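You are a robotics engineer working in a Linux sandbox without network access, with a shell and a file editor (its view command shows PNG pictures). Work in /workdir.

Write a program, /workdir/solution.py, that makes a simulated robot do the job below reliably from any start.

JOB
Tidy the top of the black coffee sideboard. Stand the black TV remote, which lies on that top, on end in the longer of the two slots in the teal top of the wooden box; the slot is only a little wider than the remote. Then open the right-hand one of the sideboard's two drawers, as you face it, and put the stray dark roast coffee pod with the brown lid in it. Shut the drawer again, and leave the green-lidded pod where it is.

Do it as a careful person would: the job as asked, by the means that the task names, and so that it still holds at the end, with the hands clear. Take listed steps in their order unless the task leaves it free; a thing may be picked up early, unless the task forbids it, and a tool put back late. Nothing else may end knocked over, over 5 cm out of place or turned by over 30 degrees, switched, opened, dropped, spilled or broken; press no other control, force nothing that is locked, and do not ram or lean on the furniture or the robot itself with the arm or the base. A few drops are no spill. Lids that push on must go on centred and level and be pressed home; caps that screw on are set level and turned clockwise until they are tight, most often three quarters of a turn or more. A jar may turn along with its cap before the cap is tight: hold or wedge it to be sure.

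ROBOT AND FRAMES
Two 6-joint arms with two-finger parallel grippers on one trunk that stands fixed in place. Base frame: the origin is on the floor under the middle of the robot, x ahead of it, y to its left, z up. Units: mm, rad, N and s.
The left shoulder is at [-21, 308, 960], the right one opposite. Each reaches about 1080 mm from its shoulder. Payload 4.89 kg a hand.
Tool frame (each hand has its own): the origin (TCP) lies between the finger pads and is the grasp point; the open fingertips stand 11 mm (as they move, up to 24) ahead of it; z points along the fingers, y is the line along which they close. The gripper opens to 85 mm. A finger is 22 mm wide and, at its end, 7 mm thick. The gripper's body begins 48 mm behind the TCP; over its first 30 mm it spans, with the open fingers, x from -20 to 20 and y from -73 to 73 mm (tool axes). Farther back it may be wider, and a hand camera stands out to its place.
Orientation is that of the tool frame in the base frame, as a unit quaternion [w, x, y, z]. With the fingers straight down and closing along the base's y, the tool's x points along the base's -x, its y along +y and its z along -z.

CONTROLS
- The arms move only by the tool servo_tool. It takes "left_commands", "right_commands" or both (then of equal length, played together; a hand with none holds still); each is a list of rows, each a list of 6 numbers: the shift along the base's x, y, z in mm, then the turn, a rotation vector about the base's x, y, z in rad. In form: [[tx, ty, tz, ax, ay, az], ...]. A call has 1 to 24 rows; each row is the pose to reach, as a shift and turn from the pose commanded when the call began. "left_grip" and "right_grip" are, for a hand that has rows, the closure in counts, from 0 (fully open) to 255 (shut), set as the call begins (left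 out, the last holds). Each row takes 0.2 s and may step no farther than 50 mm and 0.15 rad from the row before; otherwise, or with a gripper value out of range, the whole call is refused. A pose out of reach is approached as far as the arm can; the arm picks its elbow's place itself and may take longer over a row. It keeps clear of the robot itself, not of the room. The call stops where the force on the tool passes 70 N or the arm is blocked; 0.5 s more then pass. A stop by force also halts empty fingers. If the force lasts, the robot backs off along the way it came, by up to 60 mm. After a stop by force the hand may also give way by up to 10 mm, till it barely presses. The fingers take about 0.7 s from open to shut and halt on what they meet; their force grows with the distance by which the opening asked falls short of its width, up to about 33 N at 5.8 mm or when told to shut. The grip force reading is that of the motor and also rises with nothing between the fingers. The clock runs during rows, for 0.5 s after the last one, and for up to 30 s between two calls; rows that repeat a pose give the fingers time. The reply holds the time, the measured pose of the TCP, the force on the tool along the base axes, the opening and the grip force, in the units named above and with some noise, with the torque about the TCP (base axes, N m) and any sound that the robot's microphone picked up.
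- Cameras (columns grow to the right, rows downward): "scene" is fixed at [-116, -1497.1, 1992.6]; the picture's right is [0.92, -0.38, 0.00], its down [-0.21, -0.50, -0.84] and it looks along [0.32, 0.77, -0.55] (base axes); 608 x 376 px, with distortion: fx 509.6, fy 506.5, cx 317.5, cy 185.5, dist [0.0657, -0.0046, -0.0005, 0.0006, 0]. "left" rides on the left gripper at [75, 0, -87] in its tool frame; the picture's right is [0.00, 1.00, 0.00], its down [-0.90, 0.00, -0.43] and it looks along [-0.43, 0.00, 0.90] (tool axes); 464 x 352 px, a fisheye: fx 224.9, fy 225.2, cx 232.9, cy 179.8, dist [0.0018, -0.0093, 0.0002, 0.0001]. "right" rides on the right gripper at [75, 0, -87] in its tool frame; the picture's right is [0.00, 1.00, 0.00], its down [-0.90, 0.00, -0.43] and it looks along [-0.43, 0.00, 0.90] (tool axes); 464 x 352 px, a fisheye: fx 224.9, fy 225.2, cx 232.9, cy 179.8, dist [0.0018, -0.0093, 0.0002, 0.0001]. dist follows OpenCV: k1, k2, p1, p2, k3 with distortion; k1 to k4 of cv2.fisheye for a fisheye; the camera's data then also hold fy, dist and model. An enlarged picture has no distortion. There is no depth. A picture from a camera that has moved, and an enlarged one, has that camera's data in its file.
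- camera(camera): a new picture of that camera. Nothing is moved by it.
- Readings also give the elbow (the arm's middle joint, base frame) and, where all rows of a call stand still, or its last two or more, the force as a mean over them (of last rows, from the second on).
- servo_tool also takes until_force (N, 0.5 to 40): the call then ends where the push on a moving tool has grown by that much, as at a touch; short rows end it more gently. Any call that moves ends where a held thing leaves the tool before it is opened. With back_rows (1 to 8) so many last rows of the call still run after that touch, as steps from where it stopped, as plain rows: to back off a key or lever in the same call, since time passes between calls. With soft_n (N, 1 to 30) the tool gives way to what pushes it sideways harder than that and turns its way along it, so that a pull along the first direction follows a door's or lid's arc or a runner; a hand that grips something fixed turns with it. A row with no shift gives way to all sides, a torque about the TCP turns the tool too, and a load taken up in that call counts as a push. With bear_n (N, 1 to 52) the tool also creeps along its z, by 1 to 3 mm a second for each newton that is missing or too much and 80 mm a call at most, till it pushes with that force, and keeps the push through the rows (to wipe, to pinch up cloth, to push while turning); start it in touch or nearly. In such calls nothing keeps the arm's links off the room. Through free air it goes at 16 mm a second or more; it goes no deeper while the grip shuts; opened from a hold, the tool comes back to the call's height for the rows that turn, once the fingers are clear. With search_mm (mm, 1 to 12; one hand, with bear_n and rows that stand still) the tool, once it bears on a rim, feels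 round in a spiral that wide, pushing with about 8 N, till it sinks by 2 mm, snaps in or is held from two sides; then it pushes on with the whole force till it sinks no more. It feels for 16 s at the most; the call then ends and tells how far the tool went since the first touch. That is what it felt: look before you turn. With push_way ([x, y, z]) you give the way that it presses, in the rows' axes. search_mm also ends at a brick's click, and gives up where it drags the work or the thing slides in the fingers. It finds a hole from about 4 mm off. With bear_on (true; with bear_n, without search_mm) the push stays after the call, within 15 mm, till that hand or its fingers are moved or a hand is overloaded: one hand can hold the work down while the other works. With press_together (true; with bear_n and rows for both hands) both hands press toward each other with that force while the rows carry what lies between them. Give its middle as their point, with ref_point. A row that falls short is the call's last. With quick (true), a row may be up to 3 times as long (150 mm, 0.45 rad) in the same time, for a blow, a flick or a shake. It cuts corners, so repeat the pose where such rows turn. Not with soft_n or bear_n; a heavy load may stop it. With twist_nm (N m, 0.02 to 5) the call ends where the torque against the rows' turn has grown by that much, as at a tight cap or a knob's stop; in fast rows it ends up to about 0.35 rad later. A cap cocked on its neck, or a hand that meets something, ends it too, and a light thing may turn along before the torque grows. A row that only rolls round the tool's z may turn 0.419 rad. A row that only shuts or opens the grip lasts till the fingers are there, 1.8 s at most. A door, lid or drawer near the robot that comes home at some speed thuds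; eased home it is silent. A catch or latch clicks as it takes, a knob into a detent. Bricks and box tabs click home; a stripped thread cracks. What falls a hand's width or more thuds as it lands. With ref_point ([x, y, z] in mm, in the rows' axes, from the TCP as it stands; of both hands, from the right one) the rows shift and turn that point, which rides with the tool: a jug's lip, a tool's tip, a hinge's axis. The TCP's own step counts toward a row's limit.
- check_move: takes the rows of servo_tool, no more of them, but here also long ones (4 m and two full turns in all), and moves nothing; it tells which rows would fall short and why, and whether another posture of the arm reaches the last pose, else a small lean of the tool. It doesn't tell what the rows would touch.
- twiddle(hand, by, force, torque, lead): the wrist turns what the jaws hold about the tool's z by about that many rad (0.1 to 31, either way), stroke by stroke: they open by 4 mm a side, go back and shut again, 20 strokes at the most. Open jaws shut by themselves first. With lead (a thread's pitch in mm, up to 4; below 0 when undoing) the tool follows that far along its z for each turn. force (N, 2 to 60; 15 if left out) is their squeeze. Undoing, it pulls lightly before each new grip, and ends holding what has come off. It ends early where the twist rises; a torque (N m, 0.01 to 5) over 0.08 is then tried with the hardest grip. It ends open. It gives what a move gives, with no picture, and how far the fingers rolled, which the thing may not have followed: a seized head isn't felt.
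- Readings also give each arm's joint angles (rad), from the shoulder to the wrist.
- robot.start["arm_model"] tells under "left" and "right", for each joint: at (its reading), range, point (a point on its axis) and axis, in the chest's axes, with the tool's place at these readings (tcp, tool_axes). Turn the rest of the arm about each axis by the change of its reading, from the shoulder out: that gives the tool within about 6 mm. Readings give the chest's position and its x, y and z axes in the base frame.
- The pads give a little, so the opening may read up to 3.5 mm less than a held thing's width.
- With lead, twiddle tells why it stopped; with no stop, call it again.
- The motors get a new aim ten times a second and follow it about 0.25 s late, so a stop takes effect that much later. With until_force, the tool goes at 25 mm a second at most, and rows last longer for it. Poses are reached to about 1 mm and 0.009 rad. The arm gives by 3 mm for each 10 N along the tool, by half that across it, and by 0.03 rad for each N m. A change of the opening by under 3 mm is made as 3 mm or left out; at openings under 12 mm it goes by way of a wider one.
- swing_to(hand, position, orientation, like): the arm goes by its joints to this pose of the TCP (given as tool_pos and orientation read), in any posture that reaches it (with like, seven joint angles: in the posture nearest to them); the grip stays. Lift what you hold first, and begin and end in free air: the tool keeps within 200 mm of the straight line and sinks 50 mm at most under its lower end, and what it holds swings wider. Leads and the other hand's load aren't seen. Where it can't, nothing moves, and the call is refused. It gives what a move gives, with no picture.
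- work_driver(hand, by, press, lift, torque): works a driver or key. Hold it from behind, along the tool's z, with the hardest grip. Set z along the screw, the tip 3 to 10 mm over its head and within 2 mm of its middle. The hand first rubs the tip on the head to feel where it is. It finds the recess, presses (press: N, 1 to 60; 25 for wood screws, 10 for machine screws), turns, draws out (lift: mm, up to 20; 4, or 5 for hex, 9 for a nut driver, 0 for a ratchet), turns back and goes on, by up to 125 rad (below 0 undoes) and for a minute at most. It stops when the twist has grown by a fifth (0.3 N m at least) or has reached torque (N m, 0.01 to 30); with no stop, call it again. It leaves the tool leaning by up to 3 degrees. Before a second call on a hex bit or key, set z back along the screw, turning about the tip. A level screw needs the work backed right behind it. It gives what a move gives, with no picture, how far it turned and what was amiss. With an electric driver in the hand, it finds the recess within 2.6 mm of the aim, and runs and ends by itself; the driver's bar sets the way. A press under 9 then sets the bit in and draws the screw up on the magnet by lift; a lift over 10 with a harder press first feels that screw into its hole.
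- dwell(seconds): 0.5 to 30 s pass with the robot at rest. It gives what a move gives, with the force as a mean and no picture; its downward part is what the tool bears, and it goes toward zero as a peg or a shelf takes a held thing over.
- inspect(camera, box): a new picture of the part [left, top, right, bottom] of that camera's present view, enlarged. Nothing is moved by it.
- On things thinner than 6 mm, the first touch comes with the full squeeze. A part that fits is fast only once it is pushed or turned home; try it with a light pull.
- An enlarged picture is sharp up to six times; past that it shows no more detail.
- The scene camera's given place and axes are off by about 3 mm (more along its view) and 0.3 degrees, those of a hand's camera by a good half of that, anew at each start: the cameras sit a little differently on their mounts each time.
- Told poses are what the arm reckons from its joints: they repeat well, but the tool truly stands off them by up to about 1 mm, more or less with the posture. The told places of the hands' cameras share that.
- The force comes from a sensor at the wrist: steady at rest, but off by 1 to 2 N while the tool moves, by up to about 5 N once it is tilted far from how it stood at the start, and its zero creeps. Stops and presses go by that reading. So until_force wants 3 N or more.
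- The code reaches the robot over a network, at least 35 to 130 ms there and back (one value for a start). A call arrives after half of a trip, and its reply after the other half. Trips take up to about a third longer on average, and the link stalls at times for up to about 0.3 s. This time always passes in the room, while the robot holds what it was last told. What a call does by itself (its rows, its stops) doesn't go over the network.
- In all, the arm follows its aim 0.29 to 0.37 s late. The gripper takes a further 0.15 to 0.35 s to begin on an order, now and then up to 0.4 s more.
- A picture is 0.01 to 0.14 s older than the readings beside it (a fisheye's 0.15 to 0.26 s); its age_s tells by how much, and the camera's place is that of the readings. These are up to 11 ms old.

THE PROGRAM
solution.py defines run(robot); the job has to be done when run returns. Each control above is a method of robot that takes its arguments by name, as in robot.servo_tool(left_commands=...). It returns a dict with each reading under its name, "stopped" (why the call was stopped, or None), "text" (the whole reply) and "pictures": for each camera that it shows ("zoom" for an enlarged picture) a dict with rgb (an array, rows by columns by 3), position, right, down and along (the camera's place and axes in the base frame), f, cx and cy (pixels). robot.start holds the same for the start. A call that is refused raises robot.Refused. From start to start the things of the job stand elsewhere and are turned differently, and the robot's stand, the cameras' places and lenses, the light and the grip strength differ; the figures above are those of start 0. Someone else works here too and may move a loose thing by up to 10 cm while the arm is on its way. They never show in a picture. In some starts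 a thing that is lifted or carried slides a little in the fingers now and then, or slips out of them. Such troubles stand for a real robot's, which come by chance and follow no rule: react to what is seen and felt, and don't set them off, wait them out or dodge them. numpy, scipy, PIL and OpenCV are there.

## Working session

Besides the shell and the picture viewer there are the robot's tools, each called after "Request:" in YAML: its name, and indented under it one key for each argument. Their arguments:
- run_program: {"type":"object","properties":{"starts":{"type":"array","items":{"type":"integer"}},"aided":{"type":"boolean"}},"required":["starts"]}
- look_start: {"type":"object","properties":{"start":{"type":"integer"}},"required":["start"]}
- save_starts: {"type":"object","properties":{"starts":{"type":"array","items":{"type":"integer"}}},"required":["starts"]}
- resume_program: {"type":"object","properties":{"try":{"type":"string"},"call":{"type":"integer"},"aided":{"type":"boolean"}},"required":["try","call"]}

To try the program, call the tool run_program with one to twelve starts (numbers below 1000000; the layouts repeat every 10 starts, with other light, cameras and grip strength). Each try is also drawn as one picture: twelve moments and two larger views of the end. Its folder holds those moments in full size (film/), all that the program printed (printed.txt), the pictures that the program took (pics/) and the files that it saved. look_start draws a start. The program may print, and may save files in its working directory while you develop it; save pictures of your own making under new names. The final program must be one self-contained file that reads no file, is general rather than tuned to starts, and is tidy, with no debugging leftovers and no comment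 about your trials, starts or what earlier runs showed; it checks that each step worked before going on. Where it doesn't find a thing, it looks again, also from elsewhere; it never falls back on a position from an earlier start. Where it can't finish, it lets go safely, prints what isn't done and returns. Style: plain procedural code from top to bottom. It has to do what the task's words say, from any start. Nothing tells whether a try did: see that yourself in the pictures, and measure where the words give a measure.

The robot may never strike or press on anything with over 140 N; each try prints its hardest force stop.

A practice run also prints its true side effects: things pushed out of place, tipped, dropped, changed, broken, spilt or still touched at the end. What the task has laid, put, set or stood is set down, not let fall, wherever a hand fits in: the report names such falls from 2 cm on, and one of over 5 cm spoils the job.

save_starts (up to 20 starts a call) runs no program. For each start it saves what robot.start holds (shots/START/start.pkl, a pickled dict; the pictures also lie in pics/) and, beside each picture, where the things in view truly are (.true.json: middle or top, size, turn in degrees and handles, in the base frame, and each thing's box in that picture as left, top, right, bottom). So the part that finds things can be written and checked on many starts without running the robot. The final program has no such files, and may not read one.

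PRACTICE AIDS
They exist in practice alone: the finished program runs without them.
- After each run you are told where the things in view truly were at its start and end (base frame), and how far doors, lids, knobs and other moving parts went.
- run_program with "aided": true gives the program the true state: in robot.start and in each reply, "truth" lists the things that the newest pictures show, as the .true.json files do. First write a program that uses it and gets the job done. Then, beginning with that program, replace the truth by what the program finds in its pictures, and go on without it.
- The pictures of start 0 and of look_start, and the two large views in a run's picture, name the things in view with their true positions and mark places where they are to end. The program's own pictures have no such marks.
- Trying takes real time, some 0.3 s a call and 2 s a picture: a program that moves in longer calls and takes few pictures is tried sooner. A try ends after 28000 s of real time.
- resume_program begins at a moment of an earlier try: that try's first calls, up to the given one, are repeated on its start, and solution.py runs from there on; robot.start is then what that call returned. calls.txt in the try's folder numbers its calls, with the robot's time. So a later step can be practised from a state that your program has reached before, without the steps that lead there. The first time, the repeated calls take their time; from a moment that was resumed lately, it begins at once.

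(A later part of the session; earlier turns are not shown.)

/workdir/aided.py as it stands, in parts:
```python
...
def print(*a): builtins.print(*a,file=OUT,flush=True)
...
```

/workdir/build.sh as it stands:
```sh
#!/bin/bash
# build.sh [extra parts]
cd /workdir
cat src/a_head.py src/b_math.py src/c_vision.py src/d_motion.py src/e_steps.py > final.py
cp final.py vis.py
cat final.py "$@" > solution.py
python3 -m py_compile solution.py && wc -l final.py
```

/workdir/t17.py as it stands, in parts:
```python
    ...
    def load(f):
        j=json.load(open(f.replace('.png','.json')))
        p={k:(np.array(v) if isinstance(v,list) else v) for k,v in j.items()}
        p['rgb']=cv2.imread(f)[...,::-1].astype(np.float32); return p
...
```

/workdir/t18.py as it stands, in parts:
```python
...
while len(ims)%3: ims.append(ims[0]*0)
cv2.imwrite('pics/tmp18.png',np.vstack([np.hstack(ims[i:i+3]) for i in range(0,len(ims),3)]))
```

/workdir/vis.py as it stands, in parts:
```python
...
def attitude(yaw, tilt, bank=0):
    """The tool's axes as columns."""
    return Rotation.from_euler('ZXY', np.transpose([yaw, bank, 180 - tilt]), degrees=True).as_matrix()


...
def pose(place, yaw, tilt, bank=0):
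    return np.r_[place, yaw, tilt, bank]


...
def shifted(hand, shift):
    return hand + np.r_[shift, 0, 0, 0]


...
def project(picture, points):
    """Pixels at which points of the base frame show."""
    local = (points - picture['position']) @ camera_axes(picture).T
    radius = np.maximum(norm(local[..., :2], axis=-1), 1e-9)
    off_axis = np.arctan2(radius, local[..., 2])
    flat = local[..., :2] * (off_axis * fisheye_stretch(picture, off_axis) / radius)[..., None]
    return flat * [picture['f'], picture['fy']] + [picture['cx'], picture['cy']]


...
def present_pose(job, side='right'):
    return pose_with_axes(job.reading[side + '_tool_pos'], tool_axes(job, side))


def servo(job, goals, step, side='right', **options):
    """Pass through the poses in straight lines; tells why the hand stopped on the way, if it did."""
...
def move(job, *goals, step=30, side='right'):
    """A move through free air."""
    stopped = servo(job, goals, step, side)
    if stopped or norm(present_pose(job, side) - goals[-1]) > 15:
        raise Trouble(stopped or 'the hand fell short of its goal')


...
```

Request:
resume_program:
  try: "036_start50"
  call: 62

```text
start 50: the program ran to its end; ended at 109 s after 9 calls; force stops 0; side effects: none; picture: runs/038_start50/film.png
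truly, at the start (base frame, mm): tv remote middle [861.0, -319.0, 928.0], turned -23.0 degrees; coffee pod drawer middle [645.0, -120.0, 802.0], slid to 0.0 (shut 0.0, open 288.0); dark roast coffee pod middle [534.0, -159.0, 941.0], turned -82.0 degrees; brew button middle [588.0, 15.0, 1114.0], slid to -0.0 (shut 0.0, open 2.0); cup size dial middle [575.0, -72.0, 1137.0], turned to 0.0 degrees (shut 0.0, open 100.0); brewer lid middle [683.0, -30.0, 1200.0], turned to -0.0 degrees (shut 0.0, open 80.0); pod coffee brewer middle [710.0, 32.0, 1050.0], turned -90.0 degrees; brewer water tank middle [765.0, 115.0, 1042.0], turned -90.0 degrees; frother button middle [570.0, 310.0, 941.0], slid to -0.0 (shut 0.0, open 2.0); milk frother base middle [630.0, 310.0, 943.0], turned -90.0 degrees; shape sorter middle [630.0, -310.0, 958.0], turned 90.0 degrees
truly, at the end (base frame, mm): tv remote middle [634.0, -262.0, 1012.0], turned 91.0 degrees; coffee pod drawer middle [626.0, -120.0, 802.0], slid to 19.3 (shut 0.0, open 288.0); dark roast coffee pod middle [534.0, -159.0, 941.0], turned -82.0 degrees; cup size dial middle [575.0, -72.0, 1137.0], turned to 0.0 degrees (shut 0.0, open 100.0); volume up button middle [624.0, -262.0, 997.0], slid to -0.0 (shut 0.0, open 2.0); volume down button middle [624.0, -262.0, 1027.0], slid to -0.0 (shut 0.0, open 2.0); brew button middle [588.0, 15.0, 1114.0], slid to -0.0 (shut 0.0, open 2.0); shape sorter middle [630.0, -310.0, 958.0], turned 90.0 degrees; pod coffee brewer middle [710.0, 32.0, 1050.0], turned -90.0 degrees; brewer lid middle [683.0, -30.0, 1200.0], turned to -0.0 degrees (shut 0.0, open 80.0); frother button middle [570.0, 310.0, 941.0], slid to -0.0 (shut 0.0, open 2.0); milk frother base middle [630.0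, 310.0, 943.0], turned -90.0 degrees; brewer water tank middle [765.0, 115.0, 1042.0], turned -90.0 degrees; decaf coffee pod middle [570.0, 470.0, 941.0], turned -90.0 degrees; pod coffee brewer cord middle [897.0, -115.0, 954.0]
truly, parts that move: coffee pod drawer slides from 0 (shut) to 288 (open) mm: 0 at the start, 0 to 19.3 on the way, 19.3 at the end; brew button slides from 0 (shut) to 2 (open) mm: -0 at the start, -0 to -0 on the way, -0 at the end; cup size dial turns from 0 (shut) to 100 (open) degrees: 0 at the start, 0 to 0 on the way, 0 at the end; brewer lid turns from 0 (shut) to 80 (open) degrees: -0 at the start, -0 to -0 on the way, -0 at the end; frother button slides from 0 (shut) to 2 (open) mm: -0 at the start, -0 to -0 on the way, -0 at the end; volume up button slides from 0 (shut) to 2 (open) mm: -0 at the start, -0 to -0 on the way, -0 at the end; volume down button slides from 0 (shut) to 2 (open) mm: -0 at the start, -0 to -0 on the way, -0 at the end
[476.4, -120.2, 823.0, -0.1, 35.7, 0.1] F [18.2, -3.7, 0.6] w 29.7 21.8 None
[464.3, -120.3, 823.1, -0.1, 35.7, 0.1] F [18.9, -1.5, 0.9] w 29.7 22.4 None
[434.2, -119.3, 823.2, 0.1, 35.2, 0.1] F [1.1, 0.1, 0.5] w 15.1 0.0 stopped in row 12 (right hand): the held thing left the tool; the commanded pose is now the measured one
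[386.2, -118.9, 823.1, 0.1, 35.2, 0.2] F [1.5, 0.4, 0.9] w 15.1 0.1 None
```

```bash
cd /workdir && cat > t25.py <<'EOF'
import pickle,cv2,numpy as np
k,p,pics=pickle.load(open('runs/038_start50/knob.pkl','rb'))
z=pics[0]; print(k,z['position'],z['f'],z['rgb'].shape)
A=np.array([z['right'],z['down'],z['along']])
S=12
xs=np.arange(440,520,1/S); ys=np.arange(-160,-80,1/S)
Y,X=np.meshgrid(ys,xs)
P=np.dstack([X,Y,0*X+815]); L=(P-z['position'])@A.T
uv=(L[...,:2]/L[...,2:]*z['f']+[z['cx'],z['cy']]).astype(np.float32)
im=cv2.remap(np.array(z['rgb']),uv,None,cv2.INTER_LINEAR)
im=(255*(im/255.)**0.6).astype(np.uint8)[...,::-1].copy()
for x in range(440,520,5):
    r=int((x-440)*S); cv2.line(im,(0,r),(60 if x%10 else 960,r),(0,255,0),1); cv2.putText(im,str(x),(62,r+4),0,0.5,(0,255,255))
for y in range(-160,-80,5):
    c=int((y+160)*S); cv2.line(im,(c,0),(c,30),(0,255,0),1)
cv2.imwrite('pics/tmp18.png',im)
EOF
python3 t25.py
```

```text
[ 386.2 -119.   823.1] [ 400.9 -119.7 1052. ] 997.8 (464, 464, 3)
```

View /workdir/pics/tmp18.png

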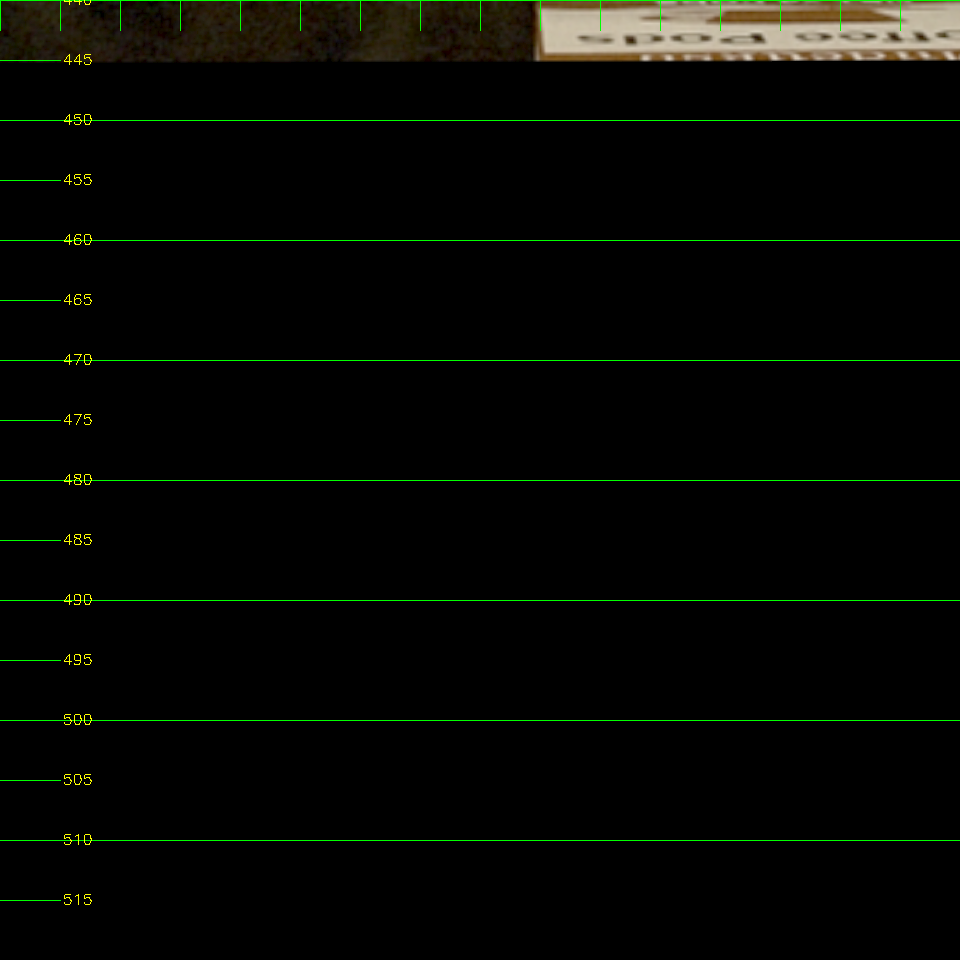

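```bash
cd /workdir && cat > src/y_tmp.py <<'EOF'


import pickle
def run(robot):
    job = SimpleNamespace(robot=robot, reading=robot.start, asked=70)
    k = present_pose(job)[:3]
    move(job, pose([k[0] - 20, k[1], 1060], 0, 0), pose([500, -120, 1060], 0, 0), pose([500, -170, 1060], 0, 0))
    pics = []
    move(job, pose([400, -120, 1060], 0, 0), pose([400, -120, 1000], 165, 0), pose([410, -138, 880], 165, 0))
    job.reading = robot.dwell(seconds=1)
    k = np.array([490., -120, 815])
    p = robot.camera(camera='right')['pictures']['right']
    u, v = project(p, k)
    pics.append(robot.inspect(camera='right', box=[int(u - 50), int(v - 50), int(u + 50), int(v + 50)])['pictures']['zoom'])
    pickle.dump((k, p, pics), open('knob.pkl', 'wb'))
EOF
sed -i 's/    move(job, pose(\[k\[0\] - 20.*/    move(job, pose([400, -120, 1000], 0, 0))/; s/pose(\[400, -120, 1060\], 0, 0), pose(\[400, -120, 1000\], 165/pose([400, -120, 1000], 165/' src/y_tmp.py; ./build.sh src/y_tmp.py; sed -i 's/038_/039_/' t25.py
```

```text
1189 final.py
```

Request:
resume_program:
  try: "036_start50"
  call: 60

```text
start 50: the program ran to its end; ended at 95 s after 6 calls; force stops 0; side effects: none; picture: runs/039_start50/film.png
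truly, at the start (base frame, mm): tv remote middle [861.0, -319.0, 928.0], turned -23.0 degrees; coffee pod drawer middle [645.0, -120.0, 802.0], slid to 0.0 (shut 0.0, open 288.0); dark roast coffee pod middle [534.0, -159.0, 941.0], turned -82.0 degrees; brew button middle [588.0, 15.0, 1114.0], slid to -0.0 (shut 0.0, open 2.0); cup size dial middle [575.0, -72.0, 1137.0], turned to 0.0 degrees (shut 0.0, open 100.0); brewer lid middle [683.0, -30.0, 1200.0], turned to -0.0 degrees (shut 0.0, open 80.0); pod coffee brewer middle [710.0, 32.0, 1050.0], turned -90.0 degrees; brewer water tank middle [765.0, 115.0, 1042.0], turned -90.0 degrees; frother button middle [570.0, 310.0, 941.0], slid to -0.0 (shut 0.0, open 2.0); milk frother base middle [630.0, 310.0, 943.0], turned -90.0 degrees; shape sorter middle [630.0, -310.0, 958.0], turned 90.0 degrees
truly, at the end (base frame, mm): tv remote middle [634.0, -262.0, 1012.0], turned 91.0 degrees; coffee pod drawer middle [645.0, -120.0, 802.0], slid to 0.0 (shut 0.0, open 288.0); dark roast coffee pod middle [534.0, -159.0, 941.0], turned -82.0 degrees; brew button middle [588.0, 15.0, 1114.0], slid to -0.0 (shut 0.0, open 2.0); volume up button middle [624.0, -262.0, 997.0], slid to -0.0 (shut 0.0, open 2.0); volume down button middle [624.0, -262.0, 1027.0], slid to -0.0 (shut 0.0, open 2.0); shape sorter middle [630.0, -310.0, 958.0], turned 90.0 degrees; cup size dial middle [575.0, -72.0, 1137.0], turned to 0.0 degrees (shut 0.0, open 100.0); frother button middle [570.0, 310.0, 941.0], slid to -0.0 (shut 0.0, open 2.0); brewer lid middle [683.0, -30.0, 1200.0], turned to -0.0 degrees (shut 0.0, open 80.0); milk frother base middle [630.0, 310.0, 943.0], turned -90.0 degrees; pod coffee brewer middle [710.0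, 32.0, 1050.0], turned -90.0 degrees; brewer water tank middle [765.0, 115.0, 1042.0], turned -90.0 degrees; decaf coffee pod middle [570.0, 470.0, 941.0], turned -90.0 degrees; cold brew can middle [600.0, -68.0, 505.0], turned -90.0 degrees
truly, parts that move: coffee pod drawer slides from 0 (shut) to 288 (open) mm: 0 at the start, 0 to 0 on the way, 0 at the end; brew button slides from 0 (shut) to 2 (open) mm: -0 at the start, -0 to -0 on the way, -0 at the end; cup size dial turns from 0 (shut) to 100 (open) degrees: 0 at the start, 0 to 0 on the way, 0 at the end; brewer lid turns from 0 (shut) to 80 (open) degrees: -0 at the start, -0 to -0 on the way, -0 at the end; frother button slides from 0 (shut) to 2 (open) mm: -0 at the start, -0 to -0 on the way, -0 at the end; volume down button slides from 0 (shut) to 2 (open) mm: -0 at the start, -0 to -0 on the way, -0 at the end; volume up button slides from 0 (shut) to 2 (open) mm: -0 at the start, -0 to -0 on the way, -0 at the end; remote power button slides from 0 (shut) to 2 (open) mm: -0 at the start, -0 to -0 on the way, -0 at the end
```

```bash
cd /workdir && python3 t25.py
```

```text
[ 490. -120.  815.] [ 481.1 -158.6  967. ] 733.2 (464, 464, 3)
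```

View /workdir/pics/tmp18.png

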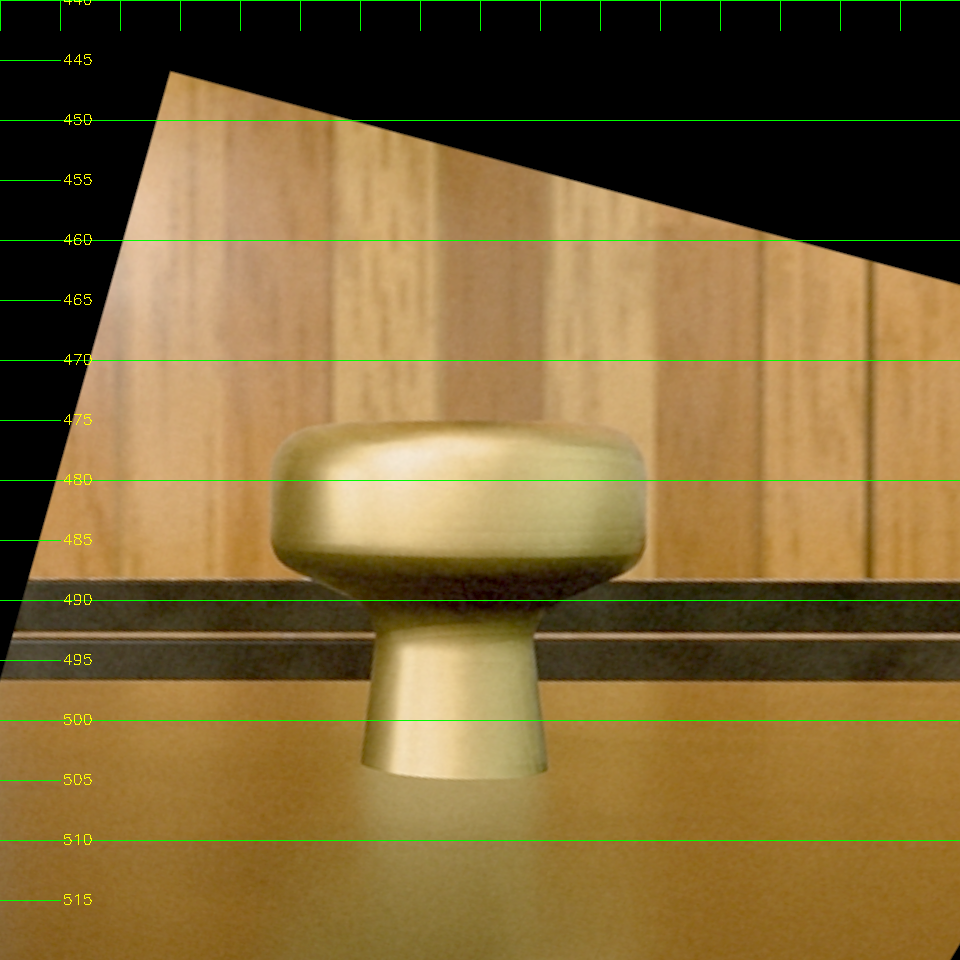

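```bash
cd /workdir && python3 - <<'EOF'
import json,glob
f=sorted(glob.glob('shots/*/**/*.true.json',recursive=True))
for x in f[:3]:
    j=json.load(open(x)); T=j if isinstance(j,list) else j.get('things',j)
    for t in T:
        if 'drawer' in t['name']: print(t); break
    else: continue
    break
EOF
grep -h "find_knob (" runs/0[123]*_start*/out.txt | tr -d '[](),' | awk '$2>470{print $2,$3,$4}' | sort -u | python3 -c "
import sys,numpy as np
a=np.loadtxt(sys.stdin); print(len(a),a.min(0),a.mean(0),a.max(0),a.std(0)); print(np.corrcoef(a.T)[0,2])"
cat > src/y_tmp.py <<'EOF'


def run(robot):
    job = SimpleNamespace(robot=robot, reading=robot.start, asked=70)
    def say(tag):
        r = job.reading
        heard = [l for l in r['text'].split('\n') if 'heard' in l]
        print(tag, np.round(present_pose(job)[:3] + tip, 1).tolist(), np.round(present_pose(job)[3:], 1).tolist(), 'F', r['right_force'], 'w', r['right_opening'], (r['stopped'] or '')[:30], heard)
    A = (90, 0, -35)
    tip = attitude(*A) @ [0, -35, 16]
    at = lambda x, z: pose(np.array([x, -120, z]) - tip, *A)
    move(job, at(465, 890), at(492, 845)); say('above')
    servo(job, [at(510, 845)], 1, until_force=5); say('front')
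    move(job, at(494, 845))
    servo(job, [at(494, 812)], 2, until_force=5); say('neck')
    z = present_pose(job)[2] + tip[2]
    robot.inspect(camera='right', box=[130, 120, 340, 300])
    servo(job, [at(474, z)], 4); say('pull')
    servo(job, [at(280, z)], 10); say('pulled')
    robot.inspect(camera='right', box=[130, 120, 340, 300])
    servo(job, [at(320, z)], 4); say('push')
    robot.inspect(camera='right', box=[130, 120, 340, 300])
    servo(job, [at(485, z)], 10); say('push')
    servo(job, [at(520, z)], 1, until_force=15); say('home')
    move(job, shifted(present_pose(job), [-3, 0, 0]), shifted(present_pose(job), [-20, 0, 50])); say('off')
EOF
./build.sh src/y_tmp.py
```

```text
{'name': 'coffee pod drawer', 'centre': [645.0, -120.0, 802.0], 'handles': [[483.0, -120.0, 815.0]], 'moves': 'slides', 'axis': [-1.0, 0.0, 0.0], 'now': 0.0, 'shut_open': [0.0, 288.0], 'box': [86, 154, 265, 182]}
108 [ 473.9 -123.5  811. ] [ 482.71388889 -121.09074074  814.65092593] [ 489.  -117.6  820. ] [3.42419113 1.04114761 2.09268989]
-0.7929239808466231
1189 final.py
```

Request:
resume_program:
  try: "036_start50"
  call: 60

```text
start 50: the program ran to its end; ended at 117 s after 13 calls; force stops 0; side effects: none; picture: runs/040_start50/film.png
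truly, at the start (base frame, mm): tv remote middle [861.0, -319.0, 928.0], turned -23.0 degrees; coffee pod drawer middle [645.0, -120.0, 802.0], slid to 0.0 (shut 0.0, open 288.0); dark roast coffee pod middle [534.0, -159.0, 941.0], turned -82.0 degrees; brew button middle [588.0, 15.0, 1114.0], slid to -0.0 (shut 0.0, open 2.0); cup size dial middle [575.0, -72.0, 1137.0], turned to 0.0 degrees (shut 0.0, open 100.0); brewer lid middle [683.0, -30.0, 1200.0], turned to -0.0 degrees (shut 0.0, open 80.0); pod coffee brewer middle [710.0, 32.0, 1050.0], turned -90.0 degrees; brewer water tank middle [765.0, 115.0, 1042.0], turned -90.0 degrees; frother button middle [570.0, 310.0, 941.0], slid to -0.0 (shut 0.0, open 2.0); milk frother base middle [630.0, 310.0, 943.0], turned -90.0 degrees; shape sorter middle [630.0, -310.0, 958.0], turned 90.0 degrees
truly, at the end (base frame, mm): tv remote middle [634.0, -262.0, 1012.0], turned 91.0 degrees; long sorter hole top [630.0, -261.0, 926.0], turned 90.0 degrees; coffee pod drawer middle [645.0, -120.0, 802.0], slid to -0.0 (shut 0.0, open 288.0); dark roast coffee pod middle [534.0, -159.0, 941.0], turned -82.0 degrees; hazelnut coffee pod middle [694.0, -119.0, 792.0], turned -94.0 degrees; brew button middle [588.0, 15.0, 1114.0], slid to -0.0 (shut 0.0, open 2.0); volume up button middle [624.0, -262.0, 997.0], slid to -0.0 (shut 0.0, open 2.0); hazelnut coffee pod middle [693.0, -47.0, 792.0], turned -92.0 degrees; hazelnut coffee pod middle [695.0, -192.0, 792.0], turned -84.0 degrees; volume down button middle [624.0, -262.0, 1027.0], slid to -0.0 (shut 0.0, open 2.0); shape sorter middle [630.0, -310.0, 958.0], turned 90.0 degrees; cup size dial middle [575.0, -72.0, 1137.0], turned to 0.0 degrees (shut 0.0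, open 100.0); frother button middle [570.0, 310.0, 941.0], slid to -0.0 (shut 0.0, open 2.0); mild coffee pod middle [758.0, -248.0, 792.0], turned -86.0 degrees; brewer lid middle [683.0, -30.0, 1200.0], turned to -0.0 degrees (shut 0.0, open 80.0); milk frother base middle [630.0, 310.0, 943.0], turned -90.0 degrees
truly, parts that move: coffee pod drawer slides from 0 (shut) to 288 (open) mm: 0 at the start, 0 to 204.9 on the way, -0 at the end; brew button slides from 0 (shut) to 2 (open) mm: -0 at the start, -0 to -0 on the way, -0 at the end; cup size dial turns from 0 (shut) to 100 (open) degrees: 0 at the start, 0 to 0 on the way, 0 at the end; brewer lid turns from 0 (shut) to 80 (open) degrees: -0 at the start, -0 to -0 on the way, -0 at the end; frother button slides from 0 (shut) to 2 (open) mm: -0 at the start, -0 to -0 on the way, -0 at the end; volume up button slides from 0 (shut) to 2 (open) mm: -0 at the start, -0 to -0 on the way, -0 at the end; volume down button slides from 0 (shut) to 2 (open) mm: -0 at the start, -0 to -0 on the way, -0 at the end
above [492.3, -119.1, 845.0] [90.0, -0.3, -35.0] F [1.6, 0.2, 0.7] w 70.3  []
front [499.3, -119.7, 845.0] [90.0, -0.3, -35.0] F [-1.0, -0.5, 0.8] w 70.3 stopped in row 12 (right hand) []
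neck [494.2, -120.0, 820.2] [89.7, 0.3, -35.2] F [1.9, 0.1, 2.8] w 70.8 stopped in row 16 (right hand) []
pull [480.0, -120.5, 823.3] [89.6, 0.1, -35.2] F [18.9, -1.4, 7.1] w 73.9  []
pulled [283.0, -120.4, 822.0] [89.5, 0.1, -35.7] F [19.3, -5.3, 14.7] w 75.9  []
push [309.0, -119.5, 820.1] [90.8, -0.2, -36.0] F [-17.1, -2.1, 14.4] w 73.9  []
push [485.0, -118.9, 821.0] [90.3, -0.3, -34.9] F [-16.5, 0.3, 12.9] w 73.1  []
home [503.2, -119.2, 821.2] [90.5, -0.3, -35.9] F [-0.5, 0.2, 4.4] w 72.5 stopped in row 24 (right hand) []
off [483.0, -119.1, 870.3] [90.5, -0.4, -35.8] F [0.9, 0.3, 0.5] w 70.8  []
```

```bash
cd /workdir && ls && cat build.sh && wc -l src/* && cat src/a_head.py src/d_motion.py
```

```text
__pycache__
aided.py
base.py
build.sh
cam.py
cand_036.py
dev.py
drawbox.py
final.py
good_023.py
mont.py
pics
runs
shots
show.py
showp.py
solution.py
src
src_bak_012
src_bak_023
src_bak_027
start0
summ.py
t1.py
t10.py
t11.py
t12.py
t13.py
t14.py
t15.py
t16.py
t17.py
t18.py
t19.py
t2.py
t20.py
t21.py
t22.py
t23.py
t24.py
t25.py
t3.py
t4.py
t5.py
t6.py
t7.py
t8.py
t9.py
vis.py
#!/bin/bash
# build.sh [extra parts]
cd /workdir
cat src/a_head.py src/b_math.py src/c_vision.py src/d_motion.py src/e_steps.py > final.py
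cp final.py vis.py
cat final.py "$@" > solution.py
python3 -m py_compile solution.py && wc -l final.py
   67 src/a_head.py
   64 src/b_math.py
  377 src/c_vision.py
  155 src/d_motion.py
  526 src/e_steps.py
   23 src/y_drop.py
   37 src/y_grip.py
   34 src/y_lean.py
   23 src/y_moved.py
   16 src/y_pod.py
   20 src/y_poddrop.py
   25 src/y_tmp.py
   59 src/z_dev.py
 1426 total
"""Tidy the coffee sideboard: remote into the long slot, stray pod into the right-hand drawer.

The right arm does the work and finds everything with its hand camera. Lengths are in mm and
angles in degrees. A hand pose is [x, y, z, yaw, tilt, bank]: at tilt 0 the fingers point down, at
tilt 90 along the yaw with the camera below; the bank is the slope of the line along which they close.
"""
from contextlib import suppress
from functools import partial
from itertools import permutations, product
from types import SimpleNamespace

import cv2
import numpy as np
from numpy.linalg import norm
from scipy.optimize import minimize
from scipy.spatial.transform import Rotation

UP = np.array([0.0, 0.0, 1.0])

# Sizes of the things.
REMOTE_LENGTH, REMOTE_WIDTH, REMOTE_THICKNESS = 170.0, 46.0, 17.0
POWER_ALONG, PLUS_ALONG, MINUS_ALONG = 55.0, 15.6, -11.6  # the keys' marks, from the remote's middle
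MARK_ABOVE, MARK_SIZE, POWER_KEY_SIZE = 11.0, 10.5, 18.3
BOX_LENGTH, BOX_WIDTH, BOX_HEIGHT, SLOT_DEPTH = 200.0, 110.0, 77.0, 71.0
UPRIGHT, WEDGED_BACK, WEDGED_SIDEWAYS = 7.0, 37.0, 42.0  # the remote's lean in the slot: allowed and utmost
POD_SIZE, POD_FOOT, POD_HEIGHT = 49.0, 36.0, 42.0
POD_SLOPE, POD_LYING_HEIGHT = 10.0, 20.0  # of its axis and its middle, when it lies on its side
KNOB_SIZE, KNOB_SPACING, KNOB_BELOW_TOP = 30.0, 420.0, 105.0

COLOUR_BLEED = 1.2  # how far a colour spreads past an edge in a close picture
TEAL_TINT = np.array([0.48, 1.0, 0.915])  # red, green and blue of the box's top; pictures are balanced to it

# Blocks to keep clear of, by two corners (inward, left, up) from the right-hand drawer's knob.
SIDEBOARD = [((22, -260, -815), (444, 680, 105))]
FIXTURES = [((457, -1000, -815), (600, 1000, 1000)),  # wall
            ((217, 15, 105), (364, 295, 365)),        # brewer
            ((72, 15, 250), (317, 165, 403)),         # its head
            ((89, 15, 105), (217, 165, 132)),         # its drip tray
            ((422, -28, 105), (457, 12, 270))]        # its plug
DRAWER = [((24, -205, -80), (42, 205, 66)),           # front
          ((42, -180, -60), (52, 180, 46)),           # front wall
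          ((42, -195, -60), (300, -167, 46)),         # right side
          ((42, 167, -60), (300, 195, 46)),           # left side
          ((122, -180, -44), (300, 180, -2))]         # rows of pods
DRAWER_FLOOR = ((52, -167, -44), (240, 167, -44))     # as far as it shows when open
DRAWER_PULL, DRAWER_SHUT = 205.0, 4.0                 # how far it is pulled out, and may stay out

# The hands.
LEFT_REST = np.array([410.0, 190.0, 1200.0, 0.0, 0.0, 0.0])
RIGHT_REST = np.array([430.0, -280.0, 1180.0, 0.0, 0.0, 0.0])
YAW_LIMIT = 166.0
POD_YAWS = range(-135, 166, 15)  # the wrist reaches these both on the top and in the drawer
OPENING = 70.0
SLANT = 40.0  # the hand's tilt, one way and then the other, as it stands a toppled pod up
TURNING_SPOT = 162.0  # how far behind the slot the remote is turned round
FINGER_REACH = 21.2  # of the fingertips beyond the TCP, when closed on the remote or the pod
HAND_BALLS = np.array(  # x, y, z and radius, in the tool frame, of balls that cover the open hand
    [(x, side * y, z, radius) for x in (-7, 7) for side in (-1, 1) for y, z, radius in
     ((39, 11, 5), (39, 1, 5), (39, -9, 5), (42, -19, 8), (54, -32, 13), (56, -56, 13), (56, -88, 14), (20, -68, 20))]
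    + [(81, 0, -98, 26), (55, 0, -120, 18), (-36, 0, -96, 27), (-36, 0, -112, 27)]
    + [(0, 0, z, 40) for z in range(-115, -180, -20)] + [(0, 0, z, 46) for z in range(-190, -275, -20)])


class Trouble(Exception):
    """A step did not work out."""


# ---------------------------------------------------------------- moving the hand

def tool_axes(job, side='right'):
    w, x, y, z = job.reading[side + '_orientation']
    return Rotation.from_quat([x, y, z, w]).as_matrix()


def present_pose(job, side='right'):
    return pose_with_axes(job.reading[side + '_tool_pos'], tool_axes(job, side))


def servo(job, goals, step, side='right', **options):
    """Pass through the poses in straight lines; tells why the hand stopped on the way, if it did."""
    poses = path([present_pose(job, side), *goals], step)
    for first in range(0, len(poses), 24):
        place, axes = present_pose(job, side)[:3], tool_axes(job, side)
        rows = [np.r_[hand[:3] - place, Rotation.from_matrix(attitude(*hand[3:]) @ axes.T).as_rotvec()].tolist()
                for hand in poses[first:first + 24]]
        job.reading = job.robot.servo_tool(**{side + '_commands': rows}, **options)
        if job.reading['stopped']:
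            return job.reading['stopped']
    return None


def move(job, *goals, step=30, side='right'):
    """A move through free air."""
    stopped = servo(job, goals, step, side)
    if stopped or norm(present_pose(job, side) - goals[-1]) > 15:
        raise Trouble(stopped or 'the hand fell short of its goal')


def clearance(job, poses, ignoring=()):
    """The least gap between the hand, at any of the poses, and the things in the room."""
    poses = np.array(poses)
    centres = poses[:, None, :3] + HAND_BALLS[:, :3] @ attitude(*poses[:, 3:].T).transpose(0, 2, 1)
    return min(((distance_to(solid, centres) - HAND_BALLS[:, 3]).min()
                for name, solids in job.room.items() if name not in ignoring for solid in solids), default=np.inf)


def check_room(job, poses, ignoring=()):
    if clearance(job, poses, ignoring) < -3:
        raise Trouble('there is no room for the hand')


def travel(job, goal):
    """Take the empty hand to a pose by the simplest route that keeps clear of the room."""
    begin = present_pose(job)
    raised = [shifted(hand, max(RIGHT_REST[2] - hand[2], 0) * UP) for hand in (begin, goal)]
    resting = [pose(RIGHT_REST[:3], *hand[3:]) for hand in (begin, goal)]
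    routes = [[goal], [*raised, goal], [*resting, goal], [raised[0], *resting, raised[1], goal]]
    move(job, *max(routes, key=lambda route: min(clearance(job, path([begin, *route], 15)), 15)), step=40)


def look(job):
    """A picture from the hand at rest, with the colour cast taken out."""
    job.reading = job.robot.dwell(seconds=0.5)
    picture = job.robot.camera(camera='right')['pictures']['right']
    return {**picture, 'rgb': np.clip(picture['rgb'] * job.gains, 0, 255).astype(np.float32)}


def search(job, vantages, see):
    """Look from one vantage after the other till see finds something in the picture."""
    for vantage in vantages:
        travel(job, vantage)
        found = see(look(job))
        if found is not None:
            return found
    return None


def vantages_beside(thing, *views):
    """Hand poses for views given as (inward, left, up, yaw, tilt) beside a thing."""
    return [pose(beside(thing, *view[:3]), thing.yaw + view[3], view[4]) for view in views]


# ---------------------------------------------------------------- gripping

def grip(job, opening):
    job.asked = opening
    job.reading = job.robot.servo_tool(right_commands=[[0.0] * 6], right_grip=round(255 * (1 - opening / 85)))


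def holding(job):
    return job.asked < OPENING and job.reading['right_opening'] > job.asked + 2


def check_grip(job):
    if not holding(job):
        raise Trouble('the thing slipped out of the fingers')


def close_on(job, grasp, width, opening):
    """Feel down to a grasp and ask for the opening; the fingers have to halt at about the width."""
    servo(job, [grasp], 6, until_force=8)
    if norm(present_pose(job) - grasp) > 8:
        raise Trouble('the fingers met something on their way')
    grip(job, opening)
    if not holding(job) or abs(job.reading['right_opening'] - width) > 11:
        raise Trouble('the fingers did not close on the thing')


def hover_over(job, thing, see, grasps, rate):
    """Come down over a loose thing in two stages, looking at each, and follow it if it has moved.

    Returns the thing as last seen and the best of its grasps.
    """
    grip(job, OPENING)
    height = None
    for _ in range(7):
        if height is None:
            height, aim = 90, max(grasps(thing), key=partial(rate, thing))
        check_room(job, [aim], ignoring=('sideboard', 'pod'))
        travel(job, shifted(aim, height * UP))
        thing = see(look(job))
        if thing is None:
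            break
        former, aim = aim, min(grasps(thing), key=lambda grasp: norm(grasp - aim))
        if norm(aim - former) > 10:
            height = None
        elif height > 30:
            height = 30
        else:
            return thing, aim
    raise Trouble('the thing is no longer where it was seen')


def set_down(job, goal):
    """Lower what is held till a touch is felt twice at one height; tells how far above the goal that is."""
    servo(job, [shifted(goal, 14 * UP)], 6, until_force=6)
    before = np.inf
    check_grip(job)
    while servo(job, [shifted(goal, -15 * UP)], 1, until_force=4):
        check_grip(job)
        above = present_pose(job)[2] - goal[2]
        if before - above < 1.5:
            return above
        before = above
    return np.inf


def release(job):
    """Open the fingers and draw them back."""
    grip(job, OPENING)
    move(job, shifted(present_pose(job), 40 * UP - 50 * tool_axes(job)[:, 2]), step=15)


def let_go_safely(job):
    """Put down anything loose that is still held, and leave whatever the fingers are near."""
    job.reading = job.robot.dwell(seconds=1)
    if holding(job) and job.reading['right_opening'] > KNOB_SIZE + 4:
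        servo(job, [shifted(present_pose(job), -220 * UP)], 4, until_force=5)
    if present_pose(job)[2] < RIGHT_REST[2] - 50 or job.asked < OPENING:
        release(job)
```

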